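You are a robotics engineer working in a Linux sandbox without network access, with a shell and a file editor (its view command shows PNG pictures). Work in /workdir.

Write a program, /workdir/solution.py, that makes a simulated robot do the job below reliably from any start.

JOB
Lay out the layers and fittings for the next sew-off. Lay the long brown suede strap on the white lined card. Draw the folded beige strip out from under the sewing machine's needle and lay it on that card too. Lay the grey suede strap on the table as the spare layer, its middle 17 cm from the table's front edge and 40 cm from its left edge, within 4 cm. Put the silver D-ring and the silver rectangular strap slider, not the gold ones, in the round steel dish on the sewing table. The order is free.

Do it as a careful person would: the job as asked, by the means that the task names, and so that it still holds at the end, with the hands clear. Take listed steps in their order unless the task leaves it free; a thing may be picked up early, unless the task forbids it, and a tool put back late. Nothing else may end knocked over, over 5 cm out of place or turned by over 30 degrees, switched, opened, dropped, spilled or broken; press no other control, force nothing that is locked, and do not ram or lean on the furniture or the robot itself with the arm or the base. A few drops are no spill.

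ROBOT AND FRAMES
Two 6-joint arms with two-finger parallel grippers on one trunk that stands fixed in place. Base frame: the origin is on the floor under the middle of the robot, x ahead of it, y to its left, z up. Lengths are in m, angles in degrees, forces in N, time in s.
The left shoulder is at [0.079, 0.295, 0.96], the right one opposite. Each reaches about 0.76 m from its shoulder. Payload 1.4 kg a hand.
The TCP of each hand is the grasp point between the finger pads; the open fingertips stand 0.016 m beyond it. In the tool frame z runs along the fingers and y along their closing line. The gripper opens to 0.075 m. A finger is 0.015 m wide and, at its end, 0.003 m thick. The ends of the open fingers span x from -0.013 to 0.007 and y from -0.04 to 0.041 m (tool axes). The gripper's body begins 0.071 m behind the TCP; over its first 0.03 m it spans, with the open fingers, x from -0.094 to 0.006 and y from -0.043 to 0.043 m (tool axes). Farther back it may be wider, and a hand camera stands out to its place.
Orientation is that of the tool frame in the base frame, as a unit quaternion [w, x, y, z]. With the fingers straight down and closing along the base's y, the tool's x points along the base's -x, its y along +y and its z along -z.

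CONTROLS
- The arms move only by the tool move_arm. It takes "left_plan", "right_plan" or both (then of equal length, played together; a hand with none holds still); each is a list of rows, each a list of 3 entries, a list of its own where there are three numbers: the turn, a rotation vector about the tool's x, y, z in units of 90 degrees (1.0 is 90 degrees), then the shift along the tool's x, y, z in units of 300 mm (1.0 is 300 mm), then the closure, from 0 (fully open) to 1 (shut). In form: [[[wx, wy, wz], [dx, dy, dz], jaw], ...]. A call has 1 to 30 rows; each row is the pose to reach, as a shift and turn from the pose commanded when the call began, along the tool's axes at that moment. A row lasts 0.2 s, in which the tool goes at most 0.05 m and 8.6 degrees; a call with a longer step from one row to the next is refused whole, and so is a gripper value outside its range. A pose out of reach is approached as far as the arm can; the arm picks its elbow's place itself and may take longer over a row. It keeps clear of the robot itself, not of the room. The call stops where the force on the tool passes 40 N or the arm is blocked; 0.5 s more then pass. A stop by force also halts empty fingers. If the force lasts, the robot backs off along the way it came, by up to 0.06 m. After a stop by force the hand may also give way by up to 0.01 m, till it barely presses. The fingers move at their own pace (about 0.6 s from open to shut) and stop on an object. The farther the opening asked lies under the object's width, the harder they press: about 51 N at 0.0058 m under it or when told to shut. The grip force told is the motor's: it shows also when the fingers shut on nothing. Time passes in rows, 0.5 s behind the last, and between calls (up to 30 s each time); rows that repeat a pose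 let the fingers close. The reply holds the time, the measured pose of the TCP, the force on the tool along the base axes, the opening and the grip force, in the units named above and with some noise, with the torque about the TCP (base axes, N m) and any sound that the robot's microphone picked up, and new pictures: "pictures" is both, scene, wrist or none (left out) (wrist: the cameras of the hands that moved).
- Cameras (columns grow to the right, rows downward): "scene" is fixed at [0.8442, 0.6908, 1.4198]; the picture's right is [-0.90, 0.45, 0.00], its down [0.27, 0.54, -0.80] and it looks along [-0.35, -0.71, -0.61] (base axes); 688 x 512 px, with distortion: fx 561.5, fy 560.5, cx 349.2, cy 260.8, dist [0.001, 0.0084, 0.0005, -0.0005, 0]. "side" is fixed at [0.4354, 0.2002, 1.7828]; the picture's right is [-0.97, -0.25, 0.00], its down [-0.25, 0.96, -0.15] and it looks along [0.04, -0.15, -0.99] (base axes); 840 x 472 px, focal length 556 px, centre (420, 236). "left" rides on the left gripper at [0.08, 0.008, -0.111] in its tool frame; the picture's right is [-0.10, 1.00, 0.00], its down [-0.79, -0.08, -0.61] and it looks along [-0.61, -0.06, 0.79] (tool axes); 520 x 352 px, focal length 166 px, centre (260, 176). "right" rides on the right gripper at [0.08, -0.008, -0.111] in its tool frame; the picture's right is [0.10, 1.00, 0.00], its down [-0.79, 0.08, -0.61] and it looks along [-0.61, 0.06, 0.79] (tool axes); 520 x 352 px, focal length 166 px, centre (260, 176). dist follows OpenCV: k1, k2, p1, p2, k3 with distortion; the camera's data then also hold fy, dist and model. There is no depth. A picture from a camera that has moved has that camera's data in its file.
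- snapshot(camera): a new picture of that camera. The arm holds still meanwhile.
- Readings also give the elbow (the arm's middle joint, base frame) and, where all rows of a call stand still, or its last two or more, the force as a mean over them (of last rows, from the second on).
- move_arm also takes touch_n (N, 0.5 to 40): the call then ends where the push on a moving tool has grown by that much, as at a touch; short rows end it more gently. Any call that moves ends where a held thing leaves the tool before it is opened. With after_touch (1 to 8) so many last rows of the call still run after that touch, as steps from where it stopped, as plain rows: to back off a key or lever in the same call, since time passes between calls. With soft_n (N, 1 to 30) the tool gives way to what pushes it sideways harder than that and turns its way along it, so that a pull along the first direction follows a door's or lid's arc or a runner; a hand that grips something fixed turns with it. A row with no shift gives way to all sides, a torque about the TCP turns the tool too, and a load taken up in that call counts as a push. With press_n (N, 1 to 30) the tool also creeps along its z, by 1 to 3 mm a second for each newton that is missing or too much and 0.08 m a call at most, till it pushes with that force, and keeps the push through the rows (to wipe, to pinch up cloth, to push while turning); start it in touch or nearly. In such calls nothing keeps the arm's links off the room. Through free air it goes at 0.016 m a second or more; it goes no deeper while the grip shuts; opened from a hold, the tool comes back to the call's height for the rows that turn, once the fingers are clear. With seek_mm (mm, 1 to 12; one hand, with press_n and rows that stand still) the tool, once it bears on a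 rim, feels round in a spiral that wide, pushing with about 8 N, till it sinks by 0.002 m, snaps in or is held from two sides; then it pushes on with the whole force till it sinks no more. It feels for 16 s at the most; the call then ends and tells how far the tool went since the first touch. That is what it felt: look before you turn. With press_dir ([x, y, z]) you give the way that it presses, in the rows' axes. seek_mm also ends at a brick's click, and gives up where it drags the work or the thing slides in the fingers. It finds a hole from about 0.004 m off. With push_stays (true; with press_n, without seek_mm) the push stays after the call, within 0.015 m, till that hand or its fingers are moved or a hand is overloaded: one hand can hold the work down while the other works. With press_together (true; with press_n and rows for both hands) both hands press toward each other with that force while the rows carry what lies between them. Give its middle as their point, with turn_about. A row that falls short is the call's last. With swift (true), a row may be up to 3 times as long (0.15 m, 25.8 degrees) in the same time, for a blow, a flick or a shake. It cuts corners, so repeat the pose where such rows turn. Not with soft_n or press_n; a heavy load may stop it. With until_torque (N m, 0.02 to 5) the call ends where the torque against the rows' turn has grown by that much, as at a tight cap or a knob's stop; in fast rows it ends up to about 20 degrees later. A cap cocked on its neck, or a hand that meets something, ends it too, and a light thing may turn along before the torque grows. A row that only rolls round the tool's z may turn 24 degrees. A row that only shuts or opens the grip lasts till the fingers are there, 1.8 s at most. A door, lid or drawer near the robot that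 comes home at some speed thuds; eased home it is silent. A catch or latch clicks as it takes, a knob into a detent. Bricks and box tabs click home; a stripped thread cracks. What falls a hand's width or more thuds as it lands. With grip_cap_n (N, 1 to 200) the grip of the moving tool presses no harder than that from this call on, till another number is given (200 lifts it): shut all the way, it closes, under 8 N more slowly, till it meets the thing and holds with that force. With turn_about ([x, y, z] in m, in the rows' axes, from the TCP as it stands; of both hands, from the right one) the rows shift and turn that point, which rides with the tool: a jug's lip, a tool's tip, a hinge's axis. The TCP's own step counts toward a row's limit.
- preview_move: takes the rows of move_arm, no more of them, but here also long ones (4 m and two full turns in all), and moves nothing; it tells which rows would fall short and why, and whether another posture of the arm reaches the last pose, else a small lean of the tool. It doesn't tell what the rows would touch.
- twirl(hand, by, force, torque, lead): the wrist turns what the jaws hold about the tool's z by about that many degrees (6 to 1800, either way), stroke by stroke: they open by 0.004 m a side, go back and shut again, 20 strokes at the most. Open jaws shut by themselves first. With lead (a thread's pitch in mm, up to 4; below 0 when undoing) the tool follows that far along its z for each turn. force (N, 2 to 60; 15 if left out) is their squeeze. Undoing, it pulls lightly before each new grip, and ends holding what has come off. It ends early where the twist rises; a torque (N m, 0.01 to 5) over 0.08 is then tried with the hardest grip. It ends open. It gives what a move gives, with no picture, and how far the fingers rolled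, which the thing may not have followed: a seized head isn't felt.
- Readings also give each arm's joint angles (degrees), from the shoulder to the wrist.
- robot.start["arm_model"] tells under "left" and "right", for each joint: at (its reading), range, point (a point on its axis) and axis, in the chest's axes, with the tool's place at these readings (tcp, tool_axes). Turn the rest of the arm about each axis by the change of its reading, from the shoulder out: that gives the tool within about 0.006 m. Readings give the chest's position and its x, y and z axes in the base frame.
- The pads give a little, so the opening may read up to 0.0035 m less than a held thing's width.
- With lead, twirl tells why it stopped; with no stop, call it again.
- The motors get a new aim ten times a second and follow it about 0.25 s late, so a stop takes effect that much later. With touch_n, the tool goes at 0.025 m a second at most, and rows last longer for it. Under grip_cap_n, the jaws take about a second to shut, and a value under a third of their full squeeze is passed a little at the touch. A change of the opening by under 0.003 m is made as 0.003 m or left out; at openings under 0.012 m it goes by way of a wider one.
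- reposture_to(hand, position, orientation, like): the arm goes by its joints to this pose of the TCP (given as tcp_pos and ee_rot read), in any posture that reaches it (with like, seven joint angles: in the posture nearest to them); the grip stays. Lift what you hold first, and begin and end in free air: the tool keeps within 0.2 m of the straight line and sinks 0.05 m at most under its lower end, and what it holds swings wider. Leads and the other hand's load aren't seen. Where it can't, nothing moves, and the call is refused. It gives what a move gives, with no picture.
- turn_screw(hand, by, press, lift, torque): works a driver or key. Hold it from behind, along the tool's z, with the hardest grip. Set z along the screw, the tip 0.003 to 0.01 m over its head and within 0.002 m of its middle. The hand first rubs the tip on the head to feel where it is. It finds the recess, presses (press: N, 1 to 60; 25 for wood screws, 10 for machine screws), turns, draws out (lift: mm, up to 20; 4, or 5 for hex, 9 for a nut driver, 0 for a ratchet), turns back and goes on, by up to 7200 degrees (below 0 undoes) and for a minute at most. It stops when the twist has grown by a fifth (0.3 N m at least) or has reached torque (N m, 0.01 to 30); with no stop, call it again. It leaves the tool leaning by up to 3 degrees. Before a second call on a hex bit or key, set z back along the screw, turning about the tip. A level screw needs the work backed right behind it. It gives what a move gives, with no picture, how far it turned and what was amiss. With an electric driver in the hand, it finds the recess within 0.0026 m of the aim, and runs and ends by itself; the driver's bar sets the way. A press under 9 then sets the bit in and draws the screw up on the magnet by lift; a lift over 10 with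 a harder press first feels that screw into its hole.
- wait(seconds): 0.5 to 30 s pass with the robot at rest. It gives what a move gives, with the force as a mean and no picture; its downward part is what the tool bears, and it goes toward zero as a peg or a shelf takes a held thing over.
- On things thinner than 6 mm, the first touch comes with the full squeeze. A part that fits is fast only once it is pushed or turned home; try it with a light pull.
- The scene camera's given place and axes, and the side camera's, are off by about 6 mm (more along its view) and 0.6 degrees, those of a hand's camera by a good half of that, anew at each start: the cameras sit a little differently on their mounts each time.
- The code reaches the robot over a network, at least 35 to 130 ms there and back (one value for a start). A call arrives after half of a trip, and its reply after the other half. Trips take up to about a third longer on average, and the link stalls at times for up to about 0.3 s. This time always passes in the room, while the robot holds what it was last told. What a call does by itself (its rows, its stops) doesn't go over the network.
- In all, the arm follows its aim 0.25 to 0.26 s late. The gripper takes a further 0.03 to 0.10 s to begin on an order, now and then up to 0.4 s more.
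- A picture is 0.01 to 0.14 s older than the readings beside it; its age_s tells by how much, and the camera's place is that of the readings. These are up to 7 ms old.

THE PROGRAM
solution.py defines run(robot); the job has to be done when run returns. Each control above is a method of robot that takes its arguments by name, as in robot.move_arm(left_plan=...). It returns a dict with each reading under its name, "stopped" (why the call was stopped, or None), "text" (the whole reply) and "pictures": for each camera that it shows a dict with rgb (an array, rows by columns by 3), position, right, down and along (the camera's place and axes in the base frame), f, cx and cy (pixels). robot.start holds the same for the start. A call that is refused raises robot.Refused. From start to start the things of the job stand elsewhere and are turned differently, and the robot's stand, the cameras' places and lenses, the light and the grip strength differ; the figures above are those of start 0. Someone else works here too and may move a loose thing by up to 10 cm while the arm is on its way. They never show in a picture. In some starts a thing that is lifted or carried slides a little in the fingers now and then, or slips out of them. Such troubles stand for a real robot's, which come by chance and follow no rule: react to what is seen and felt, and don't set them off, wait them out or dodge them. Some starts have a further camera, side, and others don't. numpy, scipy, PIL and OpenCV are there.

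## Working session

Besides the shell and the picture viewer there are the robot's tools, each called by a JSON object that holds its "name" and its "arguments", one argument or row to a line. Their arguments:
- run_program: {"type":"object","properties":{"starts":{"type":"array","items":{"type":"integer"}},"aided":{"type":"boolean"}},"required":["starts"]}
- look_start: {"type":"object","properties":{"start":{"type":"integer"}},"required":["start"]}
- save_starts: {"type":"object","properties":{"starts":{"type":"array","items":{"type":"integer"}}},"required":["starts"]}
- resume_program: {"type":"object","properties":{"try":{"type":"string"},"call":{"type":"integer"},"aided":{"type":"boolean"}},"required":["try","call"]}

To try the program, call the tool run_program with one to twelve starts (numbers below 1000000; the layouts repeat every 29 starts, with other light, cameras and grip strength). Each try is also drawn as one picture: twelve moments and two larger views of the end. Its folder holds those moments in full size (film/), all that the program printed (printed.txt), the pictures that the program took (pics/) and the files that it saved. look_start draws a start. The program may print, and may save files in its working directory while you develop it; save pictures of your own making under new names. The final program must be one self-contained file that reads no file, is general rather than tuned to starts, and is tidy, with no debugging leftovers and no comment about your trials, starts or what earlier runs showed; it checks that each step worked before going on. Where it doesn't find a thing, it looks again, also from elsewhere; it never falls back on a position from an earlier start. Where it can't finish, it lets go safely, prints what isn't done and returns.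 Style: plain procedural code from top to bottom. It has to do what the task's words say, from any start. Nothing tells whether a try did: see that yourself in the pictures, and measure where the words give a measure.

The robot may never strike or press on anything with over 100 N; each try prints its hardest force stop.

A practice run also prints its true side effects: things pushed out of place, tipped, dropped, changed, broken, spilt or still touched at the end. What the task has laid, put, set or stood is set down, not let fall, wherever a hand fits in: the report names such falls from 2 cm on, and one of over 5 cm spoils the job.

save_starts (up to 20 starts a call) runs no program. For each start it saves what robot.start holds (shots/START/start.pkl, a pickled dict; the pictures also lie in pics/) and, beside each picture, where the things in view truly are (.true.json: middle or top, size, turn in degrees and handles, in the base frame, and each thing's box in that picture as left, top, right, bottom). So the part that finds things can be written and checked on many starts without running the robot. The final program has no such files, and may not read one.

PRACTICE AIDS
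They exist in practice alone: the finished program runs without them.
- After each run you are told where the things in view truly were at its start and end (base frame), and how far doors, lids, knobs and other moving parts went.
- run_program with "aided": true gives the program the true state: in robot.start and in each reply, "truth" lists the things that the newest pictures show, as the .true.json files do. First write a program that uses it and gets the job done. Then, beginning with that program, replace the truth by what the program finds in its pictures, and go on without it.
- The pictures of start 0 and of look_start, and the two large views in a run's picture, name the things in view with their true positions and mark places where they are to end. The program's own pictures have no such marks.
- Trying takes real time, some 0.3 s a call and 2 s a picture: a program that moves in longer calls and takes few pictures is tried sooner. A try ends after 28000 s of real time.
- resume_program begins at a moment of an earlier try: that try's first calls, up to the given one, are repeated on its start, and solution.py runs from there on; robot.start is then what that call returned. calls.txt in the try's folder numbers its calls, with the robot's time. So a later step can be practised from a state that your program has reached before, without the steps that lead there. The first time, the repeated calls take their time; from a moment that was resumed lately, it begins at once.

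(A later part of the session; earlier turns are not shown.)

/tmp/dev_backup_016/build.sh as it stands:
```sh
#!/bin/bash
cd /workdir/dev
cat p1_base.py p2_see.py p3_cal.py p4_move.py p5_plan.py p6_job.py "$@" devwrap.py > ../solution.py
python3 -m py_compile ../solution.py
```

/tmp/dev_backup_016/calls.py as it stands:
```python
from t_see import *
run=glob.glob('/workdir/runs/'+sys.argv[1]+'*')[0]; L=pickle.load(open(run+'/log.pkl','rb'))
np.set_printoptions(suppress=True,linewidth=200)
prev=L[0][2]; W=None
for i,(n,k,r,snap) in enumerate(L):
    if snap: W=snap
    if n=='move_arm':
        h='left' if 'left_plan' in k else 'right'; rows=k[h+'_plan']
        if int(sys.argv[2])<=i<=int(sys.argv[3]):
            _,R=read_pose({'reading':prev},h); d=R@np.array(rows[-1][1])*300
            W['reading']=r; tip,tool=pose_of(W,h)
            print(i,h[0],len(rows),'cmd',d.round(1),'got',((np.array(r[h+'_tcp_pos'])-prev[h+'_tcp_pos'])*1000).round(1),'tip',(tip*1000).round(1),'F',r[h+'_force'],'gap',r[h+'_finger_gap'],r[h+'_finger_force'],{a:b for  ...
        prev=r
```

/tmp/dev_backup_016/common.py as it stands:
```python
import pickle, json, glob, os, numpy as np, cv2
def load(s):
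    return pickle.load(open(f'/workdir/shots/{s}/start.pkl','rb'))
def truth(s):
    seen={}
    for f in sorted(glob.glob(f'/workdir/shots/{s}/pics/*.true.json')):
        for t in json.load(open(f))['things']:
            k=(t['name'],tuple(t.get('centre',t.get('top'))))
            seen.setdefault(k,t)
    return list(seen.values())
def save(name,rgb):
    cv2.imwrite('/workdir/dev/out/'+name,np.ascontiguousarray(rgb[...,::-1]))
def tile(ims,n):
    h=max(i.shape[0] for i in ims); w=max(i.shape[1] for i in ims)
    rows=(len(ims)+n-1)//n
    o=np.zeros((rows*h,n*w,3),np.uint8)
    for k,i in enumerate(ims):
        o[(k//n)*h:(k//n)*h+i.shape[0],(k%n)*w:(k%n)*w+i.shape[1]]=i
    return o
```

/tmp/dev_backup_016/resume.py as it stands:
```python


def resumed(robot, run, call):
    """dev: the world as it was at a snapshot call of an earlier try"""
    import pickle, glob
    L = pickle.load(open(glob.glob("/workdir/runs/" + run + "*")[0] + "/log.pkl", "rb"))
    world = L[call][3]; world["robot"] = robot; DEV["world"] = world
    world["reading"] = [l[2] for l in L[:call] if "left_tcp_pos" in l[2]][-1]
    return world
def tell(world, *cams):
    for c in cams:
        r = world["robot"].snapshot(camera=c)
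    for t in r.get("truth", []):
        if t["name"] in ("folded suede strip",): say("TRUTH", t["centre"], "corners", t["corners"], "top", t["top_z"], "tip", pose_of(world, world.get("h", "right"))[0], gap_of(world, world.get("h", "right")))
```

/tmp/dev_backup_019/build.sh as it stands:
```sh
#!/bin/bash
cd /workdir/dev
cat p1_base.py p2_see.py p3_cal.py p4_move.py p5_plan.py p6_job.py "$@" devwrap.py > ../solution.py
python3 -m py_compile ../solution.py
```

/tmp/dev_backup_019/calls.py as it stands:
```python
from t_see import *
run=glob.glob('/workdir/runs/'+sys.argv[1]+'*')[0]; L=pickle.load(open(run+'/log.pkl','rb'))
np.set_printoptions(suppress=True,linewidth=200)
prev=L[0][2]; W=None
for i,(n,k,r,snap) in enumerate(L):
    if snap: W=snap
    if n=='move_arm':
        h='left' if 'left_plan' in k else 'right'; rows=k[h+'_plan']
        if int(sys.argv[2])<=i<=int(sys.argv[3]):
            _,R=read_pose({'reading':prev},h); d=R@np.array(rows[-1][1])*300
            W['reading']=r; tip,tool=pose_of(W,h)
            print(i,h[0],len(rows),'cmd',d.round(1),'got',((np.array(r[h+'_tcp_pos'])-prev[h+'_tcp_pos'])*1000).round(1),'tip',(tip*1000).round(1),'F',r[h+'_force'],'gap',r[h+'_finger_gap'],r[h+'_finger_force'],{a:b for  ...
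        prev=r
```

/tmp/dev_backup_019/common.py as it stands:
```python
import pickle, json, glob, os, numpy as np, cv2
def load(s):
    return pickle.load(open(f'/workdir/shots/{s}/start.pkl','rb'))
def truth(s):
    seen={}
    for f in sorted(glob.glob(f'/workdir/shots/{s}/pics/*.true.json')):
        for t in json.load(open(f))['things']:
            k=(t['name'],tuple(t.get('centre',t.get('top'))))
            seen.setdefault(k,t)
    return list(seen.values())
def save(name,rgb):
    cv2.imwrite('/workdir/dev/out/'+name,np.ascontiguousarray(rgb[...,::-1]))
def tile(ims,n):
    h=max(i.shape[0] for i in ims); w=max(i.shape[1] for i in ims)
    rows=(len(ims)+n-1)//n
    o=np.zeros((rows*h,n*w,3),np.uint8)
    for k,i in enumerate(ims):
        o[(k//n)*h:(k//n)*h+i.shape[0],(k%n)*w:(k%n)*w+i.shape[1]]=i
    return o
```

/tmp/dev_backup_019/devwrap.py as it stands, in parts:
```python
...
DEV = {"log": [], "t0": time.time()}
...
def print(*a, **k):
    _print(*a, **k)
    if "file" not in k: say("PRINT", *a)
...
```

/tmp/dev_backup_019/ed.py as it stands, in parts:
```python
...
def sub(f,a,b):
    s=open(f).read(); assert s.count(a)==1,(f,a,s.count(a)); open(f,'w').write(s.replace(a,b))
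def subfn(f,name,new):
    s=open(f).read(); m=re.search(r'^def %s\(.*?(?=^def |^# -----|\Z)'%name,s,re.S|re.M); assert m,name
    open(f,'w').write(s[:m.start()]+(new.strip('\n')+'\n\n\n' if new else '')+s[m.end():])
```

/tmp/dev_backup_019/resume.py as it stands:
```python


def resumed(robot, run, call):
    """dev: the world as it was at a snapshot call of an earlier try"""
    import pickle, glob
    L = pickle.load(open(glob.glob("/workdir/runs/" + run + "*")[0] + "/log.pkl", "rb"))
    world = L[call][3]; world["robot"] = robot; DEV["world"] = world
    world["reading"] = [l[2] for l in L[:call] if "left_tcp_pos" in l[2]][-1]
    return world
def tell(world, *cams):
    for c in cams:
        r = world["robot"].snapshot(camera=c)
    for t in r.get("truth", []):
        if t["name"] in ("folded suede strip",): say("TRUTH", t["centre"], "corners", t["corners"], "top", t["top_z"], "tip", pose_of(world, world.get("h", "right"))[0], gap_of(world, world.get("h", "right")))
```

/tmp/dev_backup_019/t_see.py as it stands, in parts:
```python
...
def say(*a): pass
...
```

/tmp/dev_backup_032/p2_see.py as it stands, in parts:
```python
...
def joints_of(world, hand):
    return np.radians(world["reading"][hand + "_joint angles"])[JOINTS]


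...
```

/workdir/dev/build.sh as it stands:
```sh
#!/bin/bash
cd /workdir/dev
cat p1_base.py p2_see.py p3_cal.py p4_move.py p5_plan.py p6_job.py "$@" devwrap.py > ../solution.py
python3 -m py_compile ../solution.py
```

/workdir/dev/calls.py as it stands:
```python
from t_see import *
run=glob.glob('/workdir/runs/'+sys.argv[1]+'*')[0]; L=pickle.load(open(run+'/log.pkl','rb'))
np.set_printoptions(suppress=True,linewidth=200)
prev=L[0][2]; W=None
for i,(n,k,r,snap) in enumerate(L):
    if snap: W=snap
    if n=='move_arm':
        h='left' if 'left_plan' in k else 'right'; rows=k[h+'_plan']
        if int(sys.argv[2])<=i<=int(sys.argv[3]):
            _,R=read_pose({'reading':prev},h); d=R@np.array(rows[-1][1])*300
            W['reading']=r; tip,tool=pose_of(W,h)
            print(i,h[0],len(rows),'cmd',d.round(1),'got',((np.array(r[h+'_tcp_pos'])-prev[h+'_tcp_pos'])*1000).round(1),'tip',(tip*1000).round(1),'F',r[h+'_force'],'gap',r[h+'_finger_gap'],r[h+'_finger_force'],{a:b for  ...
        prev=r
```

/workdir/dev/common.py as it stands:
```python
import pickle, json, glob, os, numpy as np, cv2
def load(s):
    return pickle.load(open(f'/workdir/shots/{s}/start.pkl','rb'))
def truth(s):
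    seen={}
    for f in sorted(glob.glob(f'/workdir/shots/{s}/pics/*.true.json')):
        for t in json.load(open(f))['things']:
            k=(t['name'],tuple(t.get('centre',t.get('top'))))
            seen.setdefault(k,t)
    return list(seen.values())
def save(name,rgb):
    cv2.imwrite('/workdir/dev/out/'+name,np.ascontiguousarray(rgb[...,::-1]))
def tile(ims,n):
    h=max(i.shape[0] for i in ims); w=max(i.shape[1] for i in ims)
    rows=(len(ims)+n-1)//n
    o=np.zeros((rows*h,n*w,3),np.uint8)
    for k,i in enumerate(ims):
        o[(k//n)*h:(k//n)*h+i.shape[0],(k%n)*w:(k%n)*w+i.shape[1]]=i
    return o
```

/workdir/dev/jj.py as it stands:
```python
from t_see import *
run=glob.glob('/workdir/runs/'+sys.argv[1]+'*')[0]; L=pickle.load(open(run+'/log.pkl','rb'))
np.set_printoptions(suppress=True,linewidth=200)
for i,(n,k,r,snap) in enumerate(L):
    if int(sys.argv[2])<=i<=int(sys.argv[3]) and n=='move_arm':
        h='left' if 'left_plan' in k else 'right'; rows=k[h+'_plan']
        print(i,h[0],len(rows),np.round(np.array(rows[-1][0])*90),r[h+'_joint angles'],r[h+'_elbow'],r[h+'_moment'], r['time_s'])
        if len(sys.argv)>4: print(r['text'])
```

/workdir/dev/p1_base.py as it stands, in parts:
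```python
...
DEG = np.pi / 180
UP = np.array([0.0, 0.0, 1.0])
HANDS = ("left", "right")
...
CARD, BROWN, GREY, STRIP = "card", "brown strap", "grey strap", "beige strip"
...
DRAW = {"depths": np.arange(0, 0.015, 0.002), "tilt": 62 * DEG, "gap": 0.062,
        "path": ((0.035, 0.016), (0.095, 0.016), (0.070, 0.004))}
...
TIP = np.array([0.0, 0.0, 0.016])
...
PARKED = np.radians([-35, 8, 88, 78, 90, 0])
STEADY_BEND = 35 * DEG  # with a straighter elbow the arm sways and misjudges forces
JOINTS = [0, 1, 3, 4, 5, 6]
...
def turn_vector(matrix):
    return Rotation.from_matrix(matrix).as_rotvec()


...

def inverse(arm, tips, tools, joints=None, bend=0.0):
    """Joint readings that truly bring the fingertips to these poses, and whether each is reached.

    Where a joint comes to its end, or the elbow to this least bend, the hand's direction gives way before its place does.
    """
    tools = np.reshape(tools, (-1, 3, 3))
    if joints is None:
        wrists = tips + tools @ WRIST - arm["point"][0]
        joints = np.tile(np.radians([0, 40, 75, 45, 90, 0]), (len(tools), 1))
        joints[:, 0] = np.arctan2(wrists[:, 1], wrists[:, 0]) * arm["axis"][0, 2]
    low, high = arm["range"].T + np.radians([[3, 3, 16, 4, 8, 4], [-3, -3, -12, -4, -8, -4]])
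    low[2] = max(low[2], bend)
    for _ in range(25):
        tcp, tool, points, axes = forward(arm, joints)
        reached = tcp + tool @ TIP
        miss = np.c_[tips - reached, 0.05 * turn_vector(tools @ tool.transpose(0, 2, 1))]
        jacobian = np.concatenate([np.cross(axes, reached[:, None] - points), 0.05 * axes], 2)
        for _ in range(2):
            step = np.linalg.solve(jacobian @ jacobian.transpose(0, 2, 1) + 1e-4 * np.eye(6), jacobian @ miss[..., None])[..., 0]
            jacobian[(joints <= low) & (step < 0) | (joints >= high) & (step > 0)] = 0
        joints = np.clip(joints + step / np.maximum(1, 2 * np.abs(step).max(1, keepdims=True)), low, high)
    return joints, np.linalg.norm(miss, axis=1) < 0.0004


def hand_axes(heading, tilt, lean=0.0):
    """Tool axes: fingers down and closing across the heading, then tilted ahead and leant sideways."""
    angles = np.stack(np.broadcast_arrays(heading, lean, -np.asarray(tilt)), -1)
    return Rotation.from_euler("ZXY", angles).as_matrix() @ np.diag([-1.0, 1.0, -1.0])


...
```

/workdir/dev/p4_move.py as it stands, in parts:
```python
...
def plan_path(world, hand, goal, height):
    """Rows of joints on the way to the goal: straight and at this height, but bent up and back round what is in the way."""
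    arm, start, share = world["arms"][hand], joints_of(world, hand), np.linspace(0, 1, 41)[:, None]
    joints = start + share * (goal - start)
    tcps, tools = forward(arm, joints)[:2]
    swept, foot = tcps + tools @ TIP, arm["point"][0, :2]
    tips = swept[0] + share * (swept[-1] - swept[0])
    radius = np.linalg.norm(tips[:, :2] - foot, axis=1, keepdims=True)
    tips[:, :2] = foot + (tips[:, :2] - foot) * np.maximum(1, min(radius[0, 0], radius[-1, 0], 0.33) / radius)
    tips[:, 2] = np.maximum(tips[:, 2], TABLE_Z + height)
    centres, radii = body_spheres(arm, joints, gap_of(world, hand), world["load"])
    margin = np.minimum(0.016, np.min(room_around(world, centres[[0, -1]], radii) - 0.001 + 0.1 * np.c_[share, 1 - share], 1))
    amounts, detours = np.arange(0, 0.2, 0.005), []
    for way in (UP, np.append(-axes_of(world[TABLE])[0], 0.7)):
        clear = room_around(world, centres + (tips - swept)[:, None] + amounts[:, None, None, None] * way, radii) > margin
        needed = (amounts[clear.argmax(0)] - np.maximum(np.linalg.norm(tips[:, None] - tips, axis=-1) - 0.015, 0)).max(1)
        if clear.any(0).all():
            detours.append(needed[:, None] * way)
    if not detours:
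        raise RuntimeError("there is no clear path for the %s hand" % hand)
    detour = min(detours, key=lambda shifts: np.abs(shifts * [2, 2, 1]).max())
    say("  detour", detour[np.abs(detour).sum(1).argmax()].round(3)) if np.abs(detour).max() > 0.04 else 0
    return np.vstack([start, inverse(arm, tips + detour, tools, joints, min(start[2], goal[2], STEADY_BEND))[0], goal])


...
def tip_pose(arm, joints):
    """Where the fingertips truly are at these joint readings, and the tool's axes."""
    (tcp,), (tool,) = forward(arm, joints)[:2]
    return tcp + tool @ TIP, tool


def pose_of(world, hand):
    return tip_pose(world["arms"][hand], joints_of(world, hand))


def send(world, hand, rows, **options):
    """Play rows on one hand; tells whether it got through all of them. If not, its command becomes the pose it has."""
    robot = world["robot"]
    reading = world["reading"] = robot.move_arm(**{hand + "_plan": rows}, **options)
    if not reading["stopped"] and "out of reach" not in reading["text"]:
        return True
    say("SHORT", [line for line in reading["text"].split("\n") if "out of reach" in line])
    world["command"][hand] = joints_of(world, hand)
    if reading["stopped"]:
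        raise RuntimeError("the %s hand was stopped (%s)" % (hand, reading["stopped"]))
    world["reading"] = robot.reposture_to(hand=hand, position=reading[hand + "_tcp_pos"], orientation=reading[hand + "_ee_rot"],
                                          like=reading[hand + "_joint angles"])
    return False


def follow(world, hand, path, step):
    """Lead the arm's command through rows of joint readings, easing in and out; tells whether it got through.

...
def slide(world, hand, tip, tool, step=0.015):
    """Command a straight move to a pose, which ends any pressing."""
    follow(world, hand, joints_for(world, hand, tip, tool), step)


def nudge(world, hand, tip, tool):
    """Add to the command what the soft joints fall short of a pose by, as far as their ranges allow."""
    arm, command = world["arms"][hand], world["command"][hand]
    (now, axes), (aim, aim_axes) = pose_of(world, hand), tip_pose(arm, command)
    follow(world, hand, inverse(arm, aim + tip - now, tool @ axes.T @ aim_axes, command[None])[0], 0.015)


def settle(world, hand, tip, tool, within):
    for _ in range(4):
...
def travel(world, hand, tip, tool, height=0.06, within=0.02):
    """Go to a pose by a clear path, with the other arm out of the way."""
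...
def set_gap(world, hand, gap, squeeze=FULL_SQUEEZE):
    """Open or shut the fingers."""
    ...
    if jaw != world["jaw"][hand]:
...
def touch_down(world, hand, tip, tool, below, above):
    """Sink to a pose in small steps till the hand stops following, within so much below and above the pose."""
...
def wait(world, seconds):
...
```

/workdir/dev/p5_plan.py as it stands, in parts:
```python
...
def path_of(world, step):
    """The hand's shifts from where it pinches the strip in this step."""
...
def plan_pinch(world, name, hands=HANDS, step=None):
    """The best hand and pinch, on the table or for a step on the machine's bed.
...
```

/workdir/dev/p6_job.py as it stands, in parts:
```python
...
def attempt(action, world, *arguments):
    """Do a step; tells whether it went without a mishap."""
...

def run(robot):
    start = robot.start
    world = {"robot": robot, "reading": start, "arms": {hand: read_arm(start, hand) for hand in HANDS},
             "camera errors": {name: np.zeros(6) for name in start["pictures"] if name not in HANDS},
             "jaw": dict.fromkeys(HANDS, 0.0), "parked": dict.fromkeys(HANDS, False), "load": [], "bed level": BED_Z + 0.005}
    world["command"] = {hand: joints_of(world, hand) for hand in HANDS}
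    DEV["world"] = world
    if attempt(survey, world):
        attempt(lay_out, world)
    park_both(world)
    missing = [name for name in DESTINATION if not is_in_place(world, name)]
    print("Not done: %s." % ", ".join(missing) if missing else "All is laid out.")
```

```bash
cd /workdir/dev; cat > /tmp/a.py <<'EOF'
import sys,re; sys.path.insert(0,'/workdir/dev')
from t_see import *
np.set_printoptions(suppress=True,linewidth=200,precision=4)
for run in sorted(sum([glob.glob('/workdir/runs/'+a+'*') for a in ('031','032','033','034')],[])):
    L=pickle.load(open(run+'/log.pkl','rb')); r=[l[2] for l in L if 'left_tcp_pos' in l[2]][-1]
    T=open(run+'/say.txt').read()
    m=re.findall(r'touch \[(.*?)\] (\d) (\S+)\n\d+ gap 0.03\d* \d\.\d',T)
    print(run[14:],*[np.abs(np.array(r[h+'_joint angles'])[JOINTS]-PARKED/DEG).max().round(1) for h in HANDS],'stops',T.count('STOP'),'short',T.count('SHORT'),[(round(float(a.split()[2])*1000),b,c) for a,b,c in m])
EOF
python3 /tmp/a.py
```

```text
031_start213 0.8 0.5 stops 0 short 0 [(-2, '1', '0.011')]
031_start214 0.7 0.9 stops 0 short 0 [(2, '1', '0.01')]
031_start215 0.7 0.6 stops 0 short 0 [(8, '2', '0.024')]
031_start216 0.7 1.1 stops 1 short 1 [(3, '2', '0.015')]
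031_start217 0.7 1.3 stops 1 short 1 [(2, '2', '0.006')]
031_start218 0.5 0.8 stops 0 short 0 [(2, '1', '0.009')]
031_start219 0.6 0.5 stops 0 short 0 [(3, '2', '0.013')]
031_start221 0.7 0.7 stops 0 short 0 [(2, '1', '0.01')]
031_start222 0.7 0.7 stops 0 short 0 [(2, '1', '0.008')]
031_start239 0.7 0.3 stops 0 short 0 [(1, '1', '0.006')]
032_start217 0.9 0.9 stops 0 short 0 [(0, '1', '0.01')]
032_start223 1.0 0.5 stops 0 short 0 [(3, '2', '0.014')]
032_start224 0.6 0.7 stops 0 short 0 [(-3, '1', '0.008')]
032_start225 0.5 0.9 stops 0 short 0 [(0, '1', '0.013')]
032_start226 0.7 0.6 stops 0 short 0 [(6, '2', '0.015')]
032_start227 0.7 0.5 stops 0 short 0 [(1, '1', '0.002')]
032_start228 0.6 0.7 stops 0 short 0 [(5, '2', '0.025')]
032_start229 0.6 0.5 stops 0 short 0 [(6, '2', '0.013')]
032_start230 0.5 1.0 stops 0 short 0 [(2, '2', '0.013')]
032_start231 0.5 0.4 stops 0 short 0 [(4, '2', '0.026')]
033_start223 0.6 0.5 stops 0 short 0 [(3, '2', '0.016')]
033_start228 0.4 0.4 stops 0 short 0 [(7, '2', '0.012')]
033_start232 0.8 0.6 stops 0 short 0 [(3, '2', '0.01')]
033_start233 0.3 0.7 stops 0 short 0 [(4, '2', '0.009')]
033_start234 0.3 1.1 stops 0 short 0 [(3, '2', '0.023')]
033_start235 0.3 0.8 stops 0 short 0 [(1, '1', '0.012')]
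033_start236 0.7 1.0 stops 1 short 1 [(-13, '0', '-0.013')]
033_start237 0.5 4.2 stops 1 short 1 []
034_start236 0.3 0.2 stops 0 short 0 [(-10, '0', '0.011')]
034_start237 0.4 0.6 stops 0 short 0 [(0, '1', '0.017')]
034_start238 3.1 0.6 stops 1 short 1 [(-3, '1', '0.016')]
034_start240 0.4 0.5 stops 0 short 0 [(-2, '1', '0.011')]
034_start245 0.3 0.6 stops 0 short 0 [(2, '1', '0.007')]
034_start246 0.8 0.7 stops 0 short 0 [(1, '1', '0.01')]
```

```bash
cd /workdir/dev; sed -n '/===== beige/,$p' ../runs/034_start236/say.txt | cut -c1-150 | head -30; python3 calls.py 034_start236 179 212 | cut -c1-150;  python3 jj.py 034_start236 179 192 | cut -c1-100
```

```text
179 ===== beige strip
179 pinch beige strip left cost 4.1 tilt 67 offset -0.057
190 touch [-0.0057  0.0024 -0.0099] 0 0.011
192 gap 0.035 4.3 [ 0.0015 -0.0009  0.0047]
196 drawn 0.035 [-0.0705 -0.0012  0.0031]
200 pinch beige strip left cost 2.0 tilt 59 offset -0.029
209 touch [-0.0003  0.0007  0.0004] 1 0.019
211 gap 0.0059 9.4 [ 0.0037 -0.0054  0.0148]
214   find side card (array([0.607, 0.066, 1.934]), 0.48)
214 lay cost 1.2 tilt 40 heading 290
217   find left card (array([0.607, 0.066, 1.934]), 0.49)
226 touch [ 0.0025 -0.0013  0.0026] 2 0.018
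227 release 0.0059 [0.0034 0.0001 0.0185]
231   find scene beige strip (array([0.628, 0.078, 1.916]), 0.86)
231   find scene card (array([0.607, 0.066, 1.934]), 0.48)
231 ===== final
232   find scene beige strip (array([0.629, 0.077, 1.916]), 0.84)
232   find scene brown strap (array([0.603, 0.051, 2.283]), 0.65)
232   find scene card (array([0.607, 0.066, 1.934]), 0.48)
233   find scene grey strap (array([ 0.548,  0.273, -0.021]), 0.9)
236   find right dish (array([ 0.585, -0.141,  0.057]), np.float64(0.76))
236   in dish D-ring (array([ 0.581, -0.117,  4.979]), 0.75)
236   find right dish (array([ 0.585, -0.141,  0.057]), np.float64(0.76))
236   in dish strap slider (array([ 0.587, -0.16 ,  2.754]), 0.63)
237 PRINT All is laid out.
237 cpu 90 real 756
179 l 22 cmd [ 343.  -460.1 -173.4] got [ 343.1 -455.5 -163. ] tip [652.5  14.5 845.6] F [-8.9, 4.3, 2.5] gap 0.0456 0.0 {} 
180 l 2 cmd [0. 0. 0.] got [ 1.  -1.4  2.9] tip [653.6  13.  848.3] F [-3.5, 2.8, 2.0] gap 0.0616 0.2 {'grip_cap_n': 200} 
181 l 29 cmd [96.6  0.4 -0.5] got [97.7 -4.5  4.6] tip [749.2   9.9 851.7] F [1.9, -2.2, 1.1] gap 0.0616 0.0 {} 
182 l 2 cmd [ -1.1   2.  -11.5] got [ -2.4   2.1 -18. ] tip [746.6  12.2 833.3] F [-6.3, 4.1, 2.4] gap 0.0616 0.0 {} 
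183 l 1 cmd [ 1.  -0.   6.6] got [ 2.1 -1.  10.6] tip [749.   10.7 844.6] F [-5.5, 2.1, 1.8] gap 0.0616 0.2 {} 
184 l 1 cmd [-1.   1.3 -4.4] got [-0.4  0.6 -2.3] tip [748.3  11.7 841.1] F [2.0, 0.0, 2.0] gap 0.0616 0.1 {} 
185 l 1 cmd [-0.3  0.3 -4.9] got [ 2.5 -0.6  7.5] tip [750.7  10.3 849.4] F [-4.7, 1.7, 2.7] gap 0.0616 0.1 {} 
186 l 1 cmd [-2.6  1.7 -4.8] got [ -3.6   2.9 -21.4] tip [747.   13.7 828. ] F [4.2, -3.0, -2.3] gap 0.0616 0.0 {} 
187 l 1 cmd [ 1.1 -1.7 -5.1] got [ 4.4 -2.6 18.6] tip [752.   11.6 846.9] F [-2.4, 1.1, 4.5] gap 0.0616 0.0 {} 
188 l 1 cmd [-3.8  0.3 -4.8] got [-0.5 -0.9 -3.6] tip [751.2  10.  843.7] F [-2.6, 0.7, 4.6] gap 0.0616 0.1 {} 
189 l 1 cmd [-2.9  1.8 -4.9] got [ -8.1   4.4 -25.2] tip [742.2  14.4 816.1] F [2.4, -1.3, -0.6] gap 0.0616 0.1 {} 
190 l 13 cmd [ 5.2 -4.1  3.6] got [ 5.4 -2.4 12.1] tip [748.2  11.7 829.3] F [0.5, 0.0, 2.9] gap 0.0616 0.1 {} 
191 l 2 cmd [0. 0. 0.] got [ 0.9 -0.8 -0.1] tip [749.4  11.1 830.7] F [-3.9, 2.3, 1.9] gap 0.035 4.3 {'grip_cap_n': 6} 
192 l 10 cmd [-30.5  -2.   34.8] got [-35.    2.2   7.1] tip [715.   12.6 836.6] F [12.5, -6.5, -3.3] gap 0.035 4.1 {} 
193 l 12 cmd [-60.6   0.5  -0.5] got [-61.6   1.3  -2.1] tip [654.5  13.8 835.1] F [9.9, -4.7, -3.9] gap 0.035 4.0 {} 
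194 l 6 cmd [ 25.1  -0.1 -12.1] got [25.  -4.2  5.7] tip [679.6  10.2 841.8] F [-6.4, 2.4, 0.5] gap 0.035 3.3 {} 
195 l 1 cmd [ 0.1  0.5 -6.8] got [-0.1  0.2 -7.4] tip [678.9   9.9 833.8] F [-7.4, 3.7, 2.7] gap 0.035 3.4 {} 
196 l 2 cmd [0. 0. 0.] got [0.1 0.1 0.4] tip [678.9   9.9 833.8] F [-5.0, 2.2, 1.4] gap 0.062 0.1 {'grip_cap_n': 200} 
197 l 2 cmd [-0.7 -1.3 15.8] got [-2.2  0.4 -1.8] tip [676.7   9.7 832.8] F [8.2, -3.5, -3.6] gap 0.062 0.1 {} 
198 l 2 cmd [ 2.2  0.2 10.6] got [1.1 0.4 6.1] tip [677.7  10.6 837.6] F [1.4, -0.8, -2.3] gap 0.062 0.0 {} 
199 l 1 cmd [ 1.3 -0.8  5.9] got [ 2.  -1.1 10.4] tip [680.1   9.3 849.3] F [4.3, -2.7, -2.4] gap 0.062 0.1 {} 
200 l 5 cmd [  3.3   0.3 -10.2] got [6.6 0.2 6.3] tip [686.5  11.1 852.5] F [-13.8, 9.0, 1.0] gap 0.062 0.3 {} 
201 l 2 cmd [0. 0. 0.] got [0.3 0.4 0.7] tip [687.   12.1 853.1] F [-4.2, 3.4, 0.7] gap 0.075 0.0 {'grip_cap_n': 200} 
202 l 6 cmd [ 20.6  -0.3 -10.5] got [20.3 -3.1 -8.2] tip [706.7   8.8 844.5] F [-9.3, 4.3, 0.3] gap 0.075 0.0 {} 
203 l 1 cmd [-1.1  2.2 -7.5] got [ 0.2  1.6 -3.8] tip [707.3  10.7 841.4] F [1.1, -1.9, 0.9] gap 0.075 0.0 {} 
204 l 1 cmd [-1.7  0.2 -4.5] got [-2.2  1.1 -6.4] tip [704.6  11.8 834.5] F [1.7, -1.5, -0.5] gap 0.075 0.1 {} 
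205 l 1 cmd [ 0.8 -1.  -5.1] got [ 0.7 -0.9 -4.2] tip [705.1  10.  830.5] F [9.5, -5.3, 0.1] gap 0.075 0.0 {} 
206 l 1 cmd [ 0.4  0.8 -5. ] got [-0.2  1.7 -6. ] tip [705.1  12.1 825.2] F [7.2, -4.8, 1.2] gap 0.075 0.1 {} 
207 l 1 cmd [ 0.4 -1.2 -5.1] got [-0.2 -1.  -0.6] tip [704.5  11.2 823.6] F [-3.8, 1.2, 2.8] gap 0.075 0.1 {} 
208 l 1 cmd [ 1.  -0.2 -5.1] got [ 0.5  0.3 -0.7] tip [705.2  11.6 823.1] F [-11.1, 4.1, 4.5] gap 0.075 0.4 {} 
209 l 2 cmd [ 0.4 -0.5 12.8] got [ 0.2 -0.1  1. ] tip [705.1  11.7 823.6] F [-6.1, 2.7, 1.9] gap 0.075 0.3 {} 
210 l 2 cmd [0. 0. 0.] got [ 3.2 -6.2 12.8] tip [709.1   5.6 837.5] F [-8.1, 3.7, 3.7] gap 0.0059 9.4 {'grip_cap_n': 200} 
211 l 6 cmd [-21.4   0.2  29.6] got [-21.8   7.7   0.6] tip [687.6  12.7 838.2] F [6.1, -3.1, -2.8] gap 0.0059 9.2 {} 
212 l 11 cmd [-65.7   0.8   5.5] got [-67.5   0.5   4.5] tip [620.2  12.5 842.3] F [9.7, -5.3, -2.8] gap 0.0059 8.6 {} 
179 l 22 [ 30. -58.  45.] [29.9, 54.7, 0.0, 80.8, -21.6, 103.6, 3.7] [0.264, 0.1829, 1.1121] [-0.03,
180 l 2 [0 0 0] [30.0, 54.7, 0.0, 80.8, -22.3, 103.7, 3.5] [0.2641, 0.1819, 1.1131] [0.0, 0.05, 0.03
181 l 29 [ 0. -0. -0.] [25.6, 84.5, 0.0, 20.5, 6.7, 99.1, 1.7] [0.3149, 0.1781, 0.9851] [-0.03, -0.0
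182 l 2 [0. 1. 1.] [25.5, 86.5, 0.0, 19.2, 7.6, 98.8, 0.9] [0.316, 0.1781, 0.976] [-0.12, -0.11, 0.0
183 l 1 [-0. -0. -0.] [25.5, 86.2, 0.0, 18.2, 7.8, 98.7, 0.9] [0.316, 0.178, 0.9767] [-0.05, -0.09, 
184 l 1 [-0.  1. -0.] [25.5, 87.2, 0.0, 16.5, 9.0, 98.9, 0.9] [0.3159, 0.1781, 0.973] [0.04, 0.05, -
185 l 1 [ 0.  0. -0.] [25.5, 86.8, 0.0, 16.5, 8.2, 98.9, 1.3] [0.3162, 0.178, 0.9751] [-0.04, -0.1, 
186 l 1 [-0.  1.  0.] [25.3, 86.6, 0.0, 20.1, 6.7, 98.6, 1.6] [0.3162, 0.1791, 0.9749] [0.05, 0.09, 
187 l 1 [-0. -1.  0.] [25.3, 87.6, 0.0, 15.6, 8.1, 98.6, 1.3] [0.3159, 0.179, 0.971] [-0.06, -0.06, 
188 l 1 [-0.  2.  0.] [25.5, 88.0, 0.0, 15.5, 7.8, 98.9, 1.3] [0.3159, 0.1782, 0.9689] [-0.11, -0.1,
189 l 1 [0. 1. 0.] [25.5, 88.6, 0.0, 17.0, 9.8, 98.9, 1.2] [0.316, 0.1781, 0.967] [-0.02, 0.12, 0.0]
190 l 13 [ 0. -5. -1.] [25.5, 83.2, 0.0, 28.9, -1.1, 99.0, 1.4] [0.3151, 0.1791, 0.991] [0.06, 0.08,
191 l 2 [0 0 0] [25.5, 83.1, 0.0, 29.5, -2.4, 99.0, 1.4] [0.315, 0.179, 0.9919] [-0.05, -0.09, 0.01]
192 l 10 [-0.  0.  0.] [26.8, 69.6, 0.0, 52.7, -8.6, 100.0, 1.6] [0.2991, 0.18, 1.0521] [0.01, 0.03,
```

```bash
cd /workdir/dev && cat > /tmp/e.py <<'EOF'
import sys; sys.path.insert(0,'/workdir/dev')
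from ed import *
sub('p1_base.py','def inverse(arm, tips, tools, joints=None, bend=0.0):','def inverse(arm, tips, tools, joints=None, bends=(0, np.pi)):')
sub('p1_base.py','or the elbow to this least bend, the','or the elbow to an end of these bends, the')
sub('p1_base.py','    low[2] = max(low[2], bend)\n','    low[2], high[2] = np.clip(bends, low[2], high[2])\n')
sub('p4_move.py','joints, min(start[2], goal[2], STEADY_BEND))[0]','joints, (min(start[2], goal[2], STEADY_BEND), np.pi))[0]')
subfn('p4_move.py','nudge','''
def nudge(world, hand, tip, tool):
    """Add to the command what the soft joints fall short of a pose by. A nearly straight elbow is left as it is."""
    arm, command = world["arms"][hand], world["command"][hand]
    (now, axes), (aim, aim_axes) = pose_of(world, hand), tip_pose(arm, command)
    bends = (STEADY_BEND, np.pi) if command[2] >= STEADY_BEND else (command[2], command[2])
    follow(world, hand, inverse(arm, aim + tip - now, tool @ axes.T @ aim_axes, command[None], bends)[0], 0.015)
''')
subfn('p4_move.py','send','''
def send(world, hand, rows, **options):
    """Play rows on one hand; tells whether it got through all of them. If not, its command becomes the pose it comes to rest in."""
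    robot = world["robot"]
    reading = world["reading"] = robot.move_arm(**{hand + "_plan": rows}, **options)
    if not reading["stopped"] and "out of reach" not in reading["text"]:
        return True
    say("SHORT", [line for line in reading["text"].split("\\n") if "out of reach" in line])
    wait(world, 2.0)
    rest, world["command"][hand] = world["reading"], joints_of(world, hand)
    world["reading"] = robot.reposture_to(hand=hand, position=rest[hand + "_tcp_pos"], orientation=rest[hand + "_ee_rot"],
                                          like=rest[hand + "_joint angles"])
    if reading["stopped"]:
        raise RuntimeError("the %s hand was stopped (%s)" % (hand, reading["stopped"]))
    return False
''')
EOF
python3 /tmp/e.py; cat > x8.py <<'EOF'

def run(robot):
    name, snap = DEV["case"]
    world = resumed(robot, name, snap)
    world["reading"] = robot.start
    pinch = plan_pinch(world, STRIP, step=DRAW)
    hand, tip, tool = pinch["hand"], pinch["tip"], pinch["tool"]
    for k in range(5):
        try:
            travel(world, hand, tip + path_of(world, DRAW)[1], tool, 0.08, 0.006)
            set_gap(world, hand, pinch["gap"])
            slide(world, hand, pinch["tip"] + 0.014 * UP, pinch["tool"], 0.012)
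            height = np.clip(pose_of(world, hand)[0][2] - pinch["tip"][2], 0.007, 0.014)
            settle(world, hand, pinch["tip"] + height * UP, pinch["tool"], 0.004)
            touch_down(world, hand, pinch["tip"], pinch["tool"], 0.009, 0.008)
            wait(world, 1.0)
            say("rest", (pose_of(world, hand)[0] - tip).round(4), np.degrees(turn_vector(pose_of(world, hand)[1] @ tool.T)).round(1), world["reading"][hand + "_joint angles"])
        except RuntimeError as e:
            say(e)
        for shift in path_of(world, DRAW)[:2]:
            attempt(slide, world, hand, tip + shift, tool, 0.008)
EOF
grep -n snapshot ../runs/034_start236/calls.txt | sed -n '/^1[67]/p'; sed -i 's/^def run(robot):/DEV_CASE = ("034_start236", 178)\ndef run(robot):/; s/DEV\["case"\]/DEV_CASE/' x8.py; ./build.sh resume.py x8.py
```

```text
16:16 40.6 s snapshot
178:178 280.1 s snapshot
```

{"name": "resume_program", "arguments": {
  "try": "034_start236",
  "call": 178
}}

```text
start 236: the program ran to its end; ended at 411 s after 70 calls; force stops 0; side effects: none; picture: runs/036_start236/film.png
truly, at the start (base frame, m): suede strap middle [0.55, 0.26, 0.761], its own corners [[0.474, 0.277, 0.763], [0.477, 0.232, 0.761], [0.626, 0.243, 0.761], [0.623, 0.288, 0.763]], 100% lying open; job card middle [0.605, 0.054, 0.76], turned 111.0 degrees; folded suede strip middle [0.802, 0.0, 0.83], its own corners [[0.857, 0.019, 0.859], [0.857, -0.019, 0.859], [0.855, -0.019, 0.861], [0.855, 0.018, 0.861]], 45% lying open; suede strap middle [0.531, 0.449, 0.761], its own corners [[0.458, 0.477, 0.763], [0.454, 0.432, 0.761], [0.603, 0.42, 0.761], [0.607, 0.465, 0.763]], 100% lying open; sewing table front top [0.51, -0.1, 0.76], turned -90.0 degrees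; D-ring middle [0.395, -0.188, 0.762], turned -82.0 degrees; fittings dish middle [0.582, -0.149, 0.781], turned -3.0 degrees; strap slider middle [0.51, -0.043, 0.762], turned 164.0 degrees
truly, at the end (base frame, m): suede strap middle [0.595, 0.051, 0.768], its own corners [[0.591, 0.128, 0.764], [0.549, 0.113, 0.761], [0.602, -0.026, 0.765], [0.643, -0.009, 0.77]], 100% lying open; job card middle [0.606, 0.053, 0.76], turned 111.0 degrees; folded suede strip middle [0.802, 0.0, 0.83], its own corners [[0.857, 0.019, 0.859], [0.857, -0.019, 0.859], [0.855, -0.019, 0.861], [0.855, 0.018, 0.861]], 45% lying open; suede strap middle [0.549, 0.262, 0.765], its own corners [[0.475, 0.285, 0.762], [0.474, 0.24, 0.762], [0.623, 0.239, 0.767], [0.624, 0.284, 0.766]], 100% lying open; sewing table front top [0.51, -0.1, 0.76], turned -90.0 degrees; D-ring middle [0.579, -0.128, 0.776], turned -79.0 degrees; fittings dish middle [0.582, -0.149, 0.781], turned -3.0 degrees; strap slider middle [0.584, -0.17, 0.776], turned 160.0 degrees; thread tension dial middle [0.76, -0.038, 0.926], turned to 0.0 degrees (shut 0.0, open 240.0); slide plate middle [0.799, 0.044, 0.821], slid to 0.0 (shut 0.0, open 0.05); needle bar middle [0.8, -0.002, 0.884], slid to -0.0001 (shut -0.024, open 0.01); presser foot middle [0.809, 0.002, 0.863], slid to 0.0117 (shut 0.0, open 0.012); presser foot thumb screw middle [0.812, 0.012, 0.86], turned to 0.0 degrees (shut 0.0, open 90.0); thread take-up lever middle [0.783, -0.007, 0.997], turned to 0.2 degrees (shut -25.0, open 60.0); doubled suede offcut middle [0.739, 0.199, 0.762], its own corners [[0.785, 0.248, 0.761], [0.804, 0.211, 0.761], [0.799, 0.205, 0.762], [0.78, 0.242, 0.762]], 55% lying open; sewing machine middle [0.805, -0.104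, 0.925], turned -90.0 degrees
truly, parts that move: slide plate slides from 0 (shut) to 50 (open) mm: 0 at the start, 0 to 0 on the way, 0 at the end; leather clip jaw turns from 0 (shut) to 28 (open) degrees: -0 at the start, -0 to -0 on the way, -0 at the end; thread tension dial turns from 0 (shut) to 240 (open) degrees: -0 at the start, -0 to -0 on the way, 0 at the end; needle bar slides from -24 (shut) to 10 (open) mm: -0 at the start, -0.1 to -0 on the way, -0.1 at the end; presser foot thumb screw turns from 0 (shut) to 90 (open) degrees: 0 at the start, 0 to 0 on the way, 0 at the end; presser foot slides from 0 (shut) to 12 (open) mm: 11.4 at the start, 11.1 to 11.7 on the way, 11.7 at the end; zigzag slider slides from 0 (shut) to 36 (open) mm: 0 at the start, 0 to 0 on the way, 0 at the end; thread take-up lever turns from -25 (shut) to 60 (open) degrees: 0 at the start, 0 to 0.2 on the way, 0.2 at the end
```

```bash
cd /workdir/dev; cut -c1-170 ../runs/036_start236/say.txt; sed -i 's/prev=L\[0\]\[2\]; W=None/prev=L[0][2]; W=getlog(sys.argv[4])[int(sys.argv[5])][3] if len(sys.argv)>4 else None/' calls.py; python3 calls.py 036_start236 3 30 034_start236 178 | cut -c1-110; python3 jj.py 036_start236 3 30 | cut -c1-70
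```

```text
1 pinch beige strip left cost 4.1 tilt 67 offset -0.057
8 the left hand doesn't get to its pose
18 touch [ 0.0043 -0.0006  0.0043] 2 0.017
19 rest [ 0.0043 -0.0005  0.0043] [-0.8 -2.   0.1] [25.4, 88.5, 0.0, 17.8, 4.7, 99.0, 1.1]
35 touch [ 0.0038 -0.0021  0.0043] 2 0.039
36 rest [ 0.0036 -0.002   0.0031] [-0.9 -2.1 -0.1] [25.5, 87.9, 0.0, 19.4, 3.6, 98.9, 1.1]
52 touch [ 0.002  -0.0017  0.0054] 2 0.016
53 rest [ 0.002  -0.0017  0.0054] [-0.7 -1.5 -0.1] [25.5, 86.5, 0.0, 21.2, 3.8, 98.8, 1.2]
68 touch [ 0.0022 -0.0017  0.0118] 2 0.048
69 rest [-0.0013 -0.      0.003 ] [ 0.2  0.2 -0.2] [25.5, 88.1, 0.0, 16.8, 8.5, 98.8, 1.1]
71 cpu 6 real 380
3 l 29 cmd [96.6 -0.  -0.5] got [100.8  -5.7  15.6] tip [751.6   8.1 862.5] F [0.0, -1.0, 1.5] gap 0.0616 0.0 
4 l 3 cmd [ -2.8   3.5 -22. ] got [ -3.3   3.1 -30.2] tip [747.7  11.2 831.1] F [5.4, -2.4, -0.3] gap 0.0616 0
5 l 1 cmd [-0.3  1.1  8.9] got [-2.   2.   0.7] tip [745.9  13.1 831.3] F [-5.7, 2.3, 2.1] gap 0.0616 0.0 {} 
6 l 1 cmd [ 1.6 -0.9  8.5] got [ 4.  -1.9 21. ] tip [750.   11.2 853.6] F [-3.7, 1.2, 2.8] gap 0.0616 0.0 {} 
7 l 2 cmd [ -1.6   0.5 -13.4] got [ -6.3   2.8 -34.5] tip [743.8  15.1 818.5] F [4.2, -2.3, -1.8] gap 0.0616 0
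8 l 23 cmd [-32.3  -4.1  19.4] got [-31.1   1.3  12.7] tip [713.6  15.1 831. ] F [7.8, -2.5, -2.5] gap 0.0616 
9 l 12 cmd [-60.6   0.7   0.3] got [-61.4  -0.2  -1.7] tip [652.5  14.2 829.9] F [9.1, -5.1, -3.1] gap 0.0616 
10 l 2 cmd [0. 0. 0.] got [ 0.4 -0.3  0.7] tip [653.1  13.7 831. ] F [4.5, -2.5, -2.8] gap 0.0616 0.0 {} 
11 l 2 cmd [-0.2 -2.1 10.6] got [ 0.  -2.5 11.7] tip [653.3  11.  843.2] F [6.5, -3.3, -3.3] gap 0.0616 0.0 {}
12 l 29 cmd [ 96.8   1.1 -12.6] got [96.1 -3.1  5.1] tip [747.8   9.3 846.7] F [2.7, -3.2, 0.1] gap 0.0616 0.1
13 l 1 cmd [ 0.2  2.7 -6.5] got [-0.4  2.8 -7.6] tip [747.4  12.5 839.9] F [0.1, -0.2, 1.5] gap 0.0616 0.0 {} 
14 l 1 cmd [ 0.5 -0.4 -5. ] got [ 4.2 -1.8  6.1] tip [751.5  10.  846.5] F [-3.8, 1.4, 3.3] gap 0.0616 0.0 {} 
15 l 1 cmd [-3.5  1.9 -4.7] got [ -5.2   3.  -17.8] tip [745.7  13.2 826.7] F [-0.1, 0.0, 1.6] gap 0.0616 0.1 
16 l 1 cmd [ 2.3 -1.3 -5.3] got [ 3.1 -0.7  2.6] tip [749.5  13.  831.2] F [-5.2, 2.0, 3.4] gap 0.0616 0.0 {} 
17 l 1 cmd [-1.6 -1.  -4.9] got [ 2.7 -1.7 -0.9] tip [752.2  11.5 830.3] F [-3.2, 1.2, 1.8] gap 0.0616 0.0 {} 
19 l 23 cmd [-34.8  -1.2  26.3] got [-39.8   4.2   1.8] tip [713.3  14.5 831.5] F [7.2, -3.6, -1.9] gap 0.0616
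20 l 12 cmd [-60.6   0.2   0.1] got [-61.6   0.2  -1.8] tip [652.2  14.6 829.2] F [2.3, -0.1, -1.0] gap 0.0616
21 l 2 cmd [0. 0. 0.] got [ 0.3 -0.3  0.5] tip [652.7  13.9 831. ] F [2.1, -0.7, -3.0] gap 0.0616 0.1 {} 
22 l 2 cmd [ 0.3 -2.3 10.6] got [ 0.5 -3.1 10.9] tip [653.4  11.2 841.6] F [5.7, -2.4, -2.7] gap 0.0616 0.1 {}
23 l 29 cmd [ 96.3   1.3 -12.9] got [98.4 -2.8 13.2] tip [750.3   9.6 853.5] F [-3.1, 1.0, 2.3] gap 0.0616 0.1
24 l 2 cmd [ -2.    2.3 -13.2] got [ -3.    2.4 -19.1] tip [746.6  11.6 834.5] F [-6.2, 3.2, 3.9] gap 0.0616 0
25 l 1 cmd [1.1 0.5 5.4] got [ 3.9  0.  20.7] tip [750.6  10.9 855.7] F [-3.9, 1.3, 4.2] gap 0.0616 0.3 {} 
26 l 2 cmd [ -2.1   0.8 -15.4] got [ -1.4   0.1 -25.9] tip [749.5  12.  829.6] F [0.7, -0.4, 0.8] gap 0.0616 0
27 l 2 cmd [-2.2  0.5 10.5] got [-4.1  2.7  2.5] tip [745.   14.  831.2] F [4.7, -2.8, -1.9] gap 0.0616 0.1 {}
28 l 1 cmd [ 3.  -2.  -5.3] got [ 6.9 -5.3 16.9] tip [752.1   9.2 849.2] F [-1.5, 0.6, 5.1] gap 0.0616 0.1 {} 
29 l 1 cmd [-4.   2.7 -4.7] got [ 0.1  1.3 -2.4] tip [752.7  11.2 847.5] F [2.5, 0.3, 1.0] gap 0.0616 0.1 {} 
30 l 1 cmd [-4.4  0.6 -4.9] got [-10.    4.4 -17.8] tip [742.3  15.1 827.6] F [-5.1, 1.5, 2.6] gap 0.0616 0.1 
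3 l 29 [ 0. -0. -0.] [25.7, 85.1, 0.0, 17.9, 7.5, 99.3, 1.5] [0.3148, 
4 l 3 [0. 2. 1.] [25.5, 86.7, 0.0, 19.8, 6.2, 98.7, 1.1] [0.316, 0.177
5 l 1 [-0.  0. -0.] [25.4, 86.7, 0.0, 18.8, 8.3, 98.6, 1.1] [0.316, 0.
6 l 1 [-0. -1. -0.] [25.4, 86.2, 0.0, 16.4, 9.3, 98.6, 1.1] [0.316, 0.
7 l 2 [-0.  1.  0.] [25.4, 88.3, 0.0, 17.5, 9.1, 98.9, 1.2] [0.3158, 0
8 l 23 [ 0. -2. -0.] [26.6, 69.7, 0.0, 53.2, -8.5, 99.7, 1.6] [0.299, 
9 l 12 [-0.  0.  0.] [29.8, 56.7, 0.0, 79.9, -21.7, 102.9, 2.7] [0.269
10 l 2 [ 0.  0. -0.] [29.8, 56.7, 0.0, 80.0, -22.2, 102.9, 2.8] [0.269
11 l 2 [ 0. -1. -0.] [30.0, 55.4, 0.0, 80.5, -22.5, 103.0, 3.1] [0.265
12 l 29 [0. 1. 0.] [25.7, 84.8, 0.0, 20.6, 6.8, 99.1, 1.5] [0.315, 0.1
13 l 1 [0. 1. 0.] [25.5, 85.3, 0.0, 20.5, 7.1, 99.1, 1.3] [0.3159, 0.1
14 l 1 [ 0. -0.  0.] [25.4, 87.1, 0.0, 16.8, 7.3, 98.5, 1.3] [0.3159, 
15 l 1 [-0.  2.  0.] [25.4, 88.1, 0.0, 16.8, 9.1, 98.6, 1.1] [0.317, 0
16 l 1 [-0. -1. -0.] [25.3, 87.6, 0.0, 18.2, 6.6, 98.6, 1.0] [0.3169, 
17 l 1 [-0.  0. -0.] [25.4, 88.5, 0.0, 17.8, 4.7, 99.0, 1.2] [0.3159, 
19 l 23 [ 0. -1. -0.] [26.8, 69.7, 0.0, 53.2, -8.6, 100.3, 1.6] [0.299
20 l 12 [-0.  0.  0.] [29.8, 56.7, 0.0, 79.9, -21.5, 103.0, 2.8] [0.26
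21 l 2 [ 0.  0. -0.] [29.8, 56.6, 0.0, 80.1, -22.1, 102.9, 2.9] [0.269
22 l 2 [ 0. -1. -0.] [30.0, 55.6, 0.0, 80.3, -22.3, 103.0, 2.9] [0.266
23 l 29 [0. 1. 0.] [25.6, 85.7, 0.0, 17.9, 7.8, 99.1, 1.4] [0.3151, 0.
24 l 2 [0. 1. 0.] [25.5, 86.8, 0.0, 18.3, 8.2, 98.7, 1.2] [0.316, 0.17
25 l 1 [-0. -0. -0.] [25.4, 86.2, 0.0, 16.2, 9.2, 98.6, 1.1] [0.3161, 
26 l 2 [-0.  1.  0.] [25.4, 88.6, 0.0, 16.6, 7.1, 98.8, 1.3] [0.316, 0
27 l 2 [-0.  1.  0.] [25.4, 86.9, 0.0, 18.0, 9.4, 98.8, 1.4] [0.316, 0
28 l 1 [ 0. -1.  0.] [25.5, 88.0, 0.0, 14.7, 8.1, 98.8, 1.4] [0.3161, 
29 l 1 [-0.  2.  1.] [25.4, 87.9, 0.0, 15.2, 7.8, 99.0, 1.2] [0.3162, 
30 l 1 [0. 2. 0.] [25.4, 86.2, 0.0, 19.3, 9.9, 98.7, 1.2] [0.316, 0.17
```

```bash
cd /workdir/dev; cat > x8.py <<'EOF'

def run(robot):
    world = resumed(robot, "034_start236", 178)
    world["reading"] = robot.start
    hand = "left"
    for tilt, tip in ((72, [0.64, 0.13, 0.85]), (62, [0.64, 0.13, 0.83]), (30, [0.50, 0.13, 0.785])):
        tool = hand_axes(-15 * DEG, tilt * DEG); tip = np.array(tip)
        travel(world, hand, tip + 0.03 * UP, tool, 0.06, 0.004)
        set_gap(world, hand, 0.03)
        settle(world, hand, tip, tool, 0.004)
        for k in range(16):
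            slide(world, hand, tip_pose(world["arms"][hand], world["command"][hand])[0] - 0.004 * UP, tip_pose(world["arms"][hand], world["command"][hand])[1])
            p, T = pose_of(world, hand)
            z = lambda v: round(1000 * (p + T @ (np.array(v) - TIP))[2], 1)
            say(tilt, k, "tip", z(TIP), "finger", z([0.007, 0, 0.016]), "A", z([0.0966, 0, -0.098]), "B", z([0.1106, 0, -0.116]), "tilt", round(np.arccos(-T[2, 2]) / DEG, 1), "Fz", world["reading"][hand + "_force"][2], "M", world["reading"][hand + "_moment"][1])
        slide(world, hand, tip + 0.03 * UP, tool)
EOF
./build.sh resume.py x8.py
```

```text
(no output)
```

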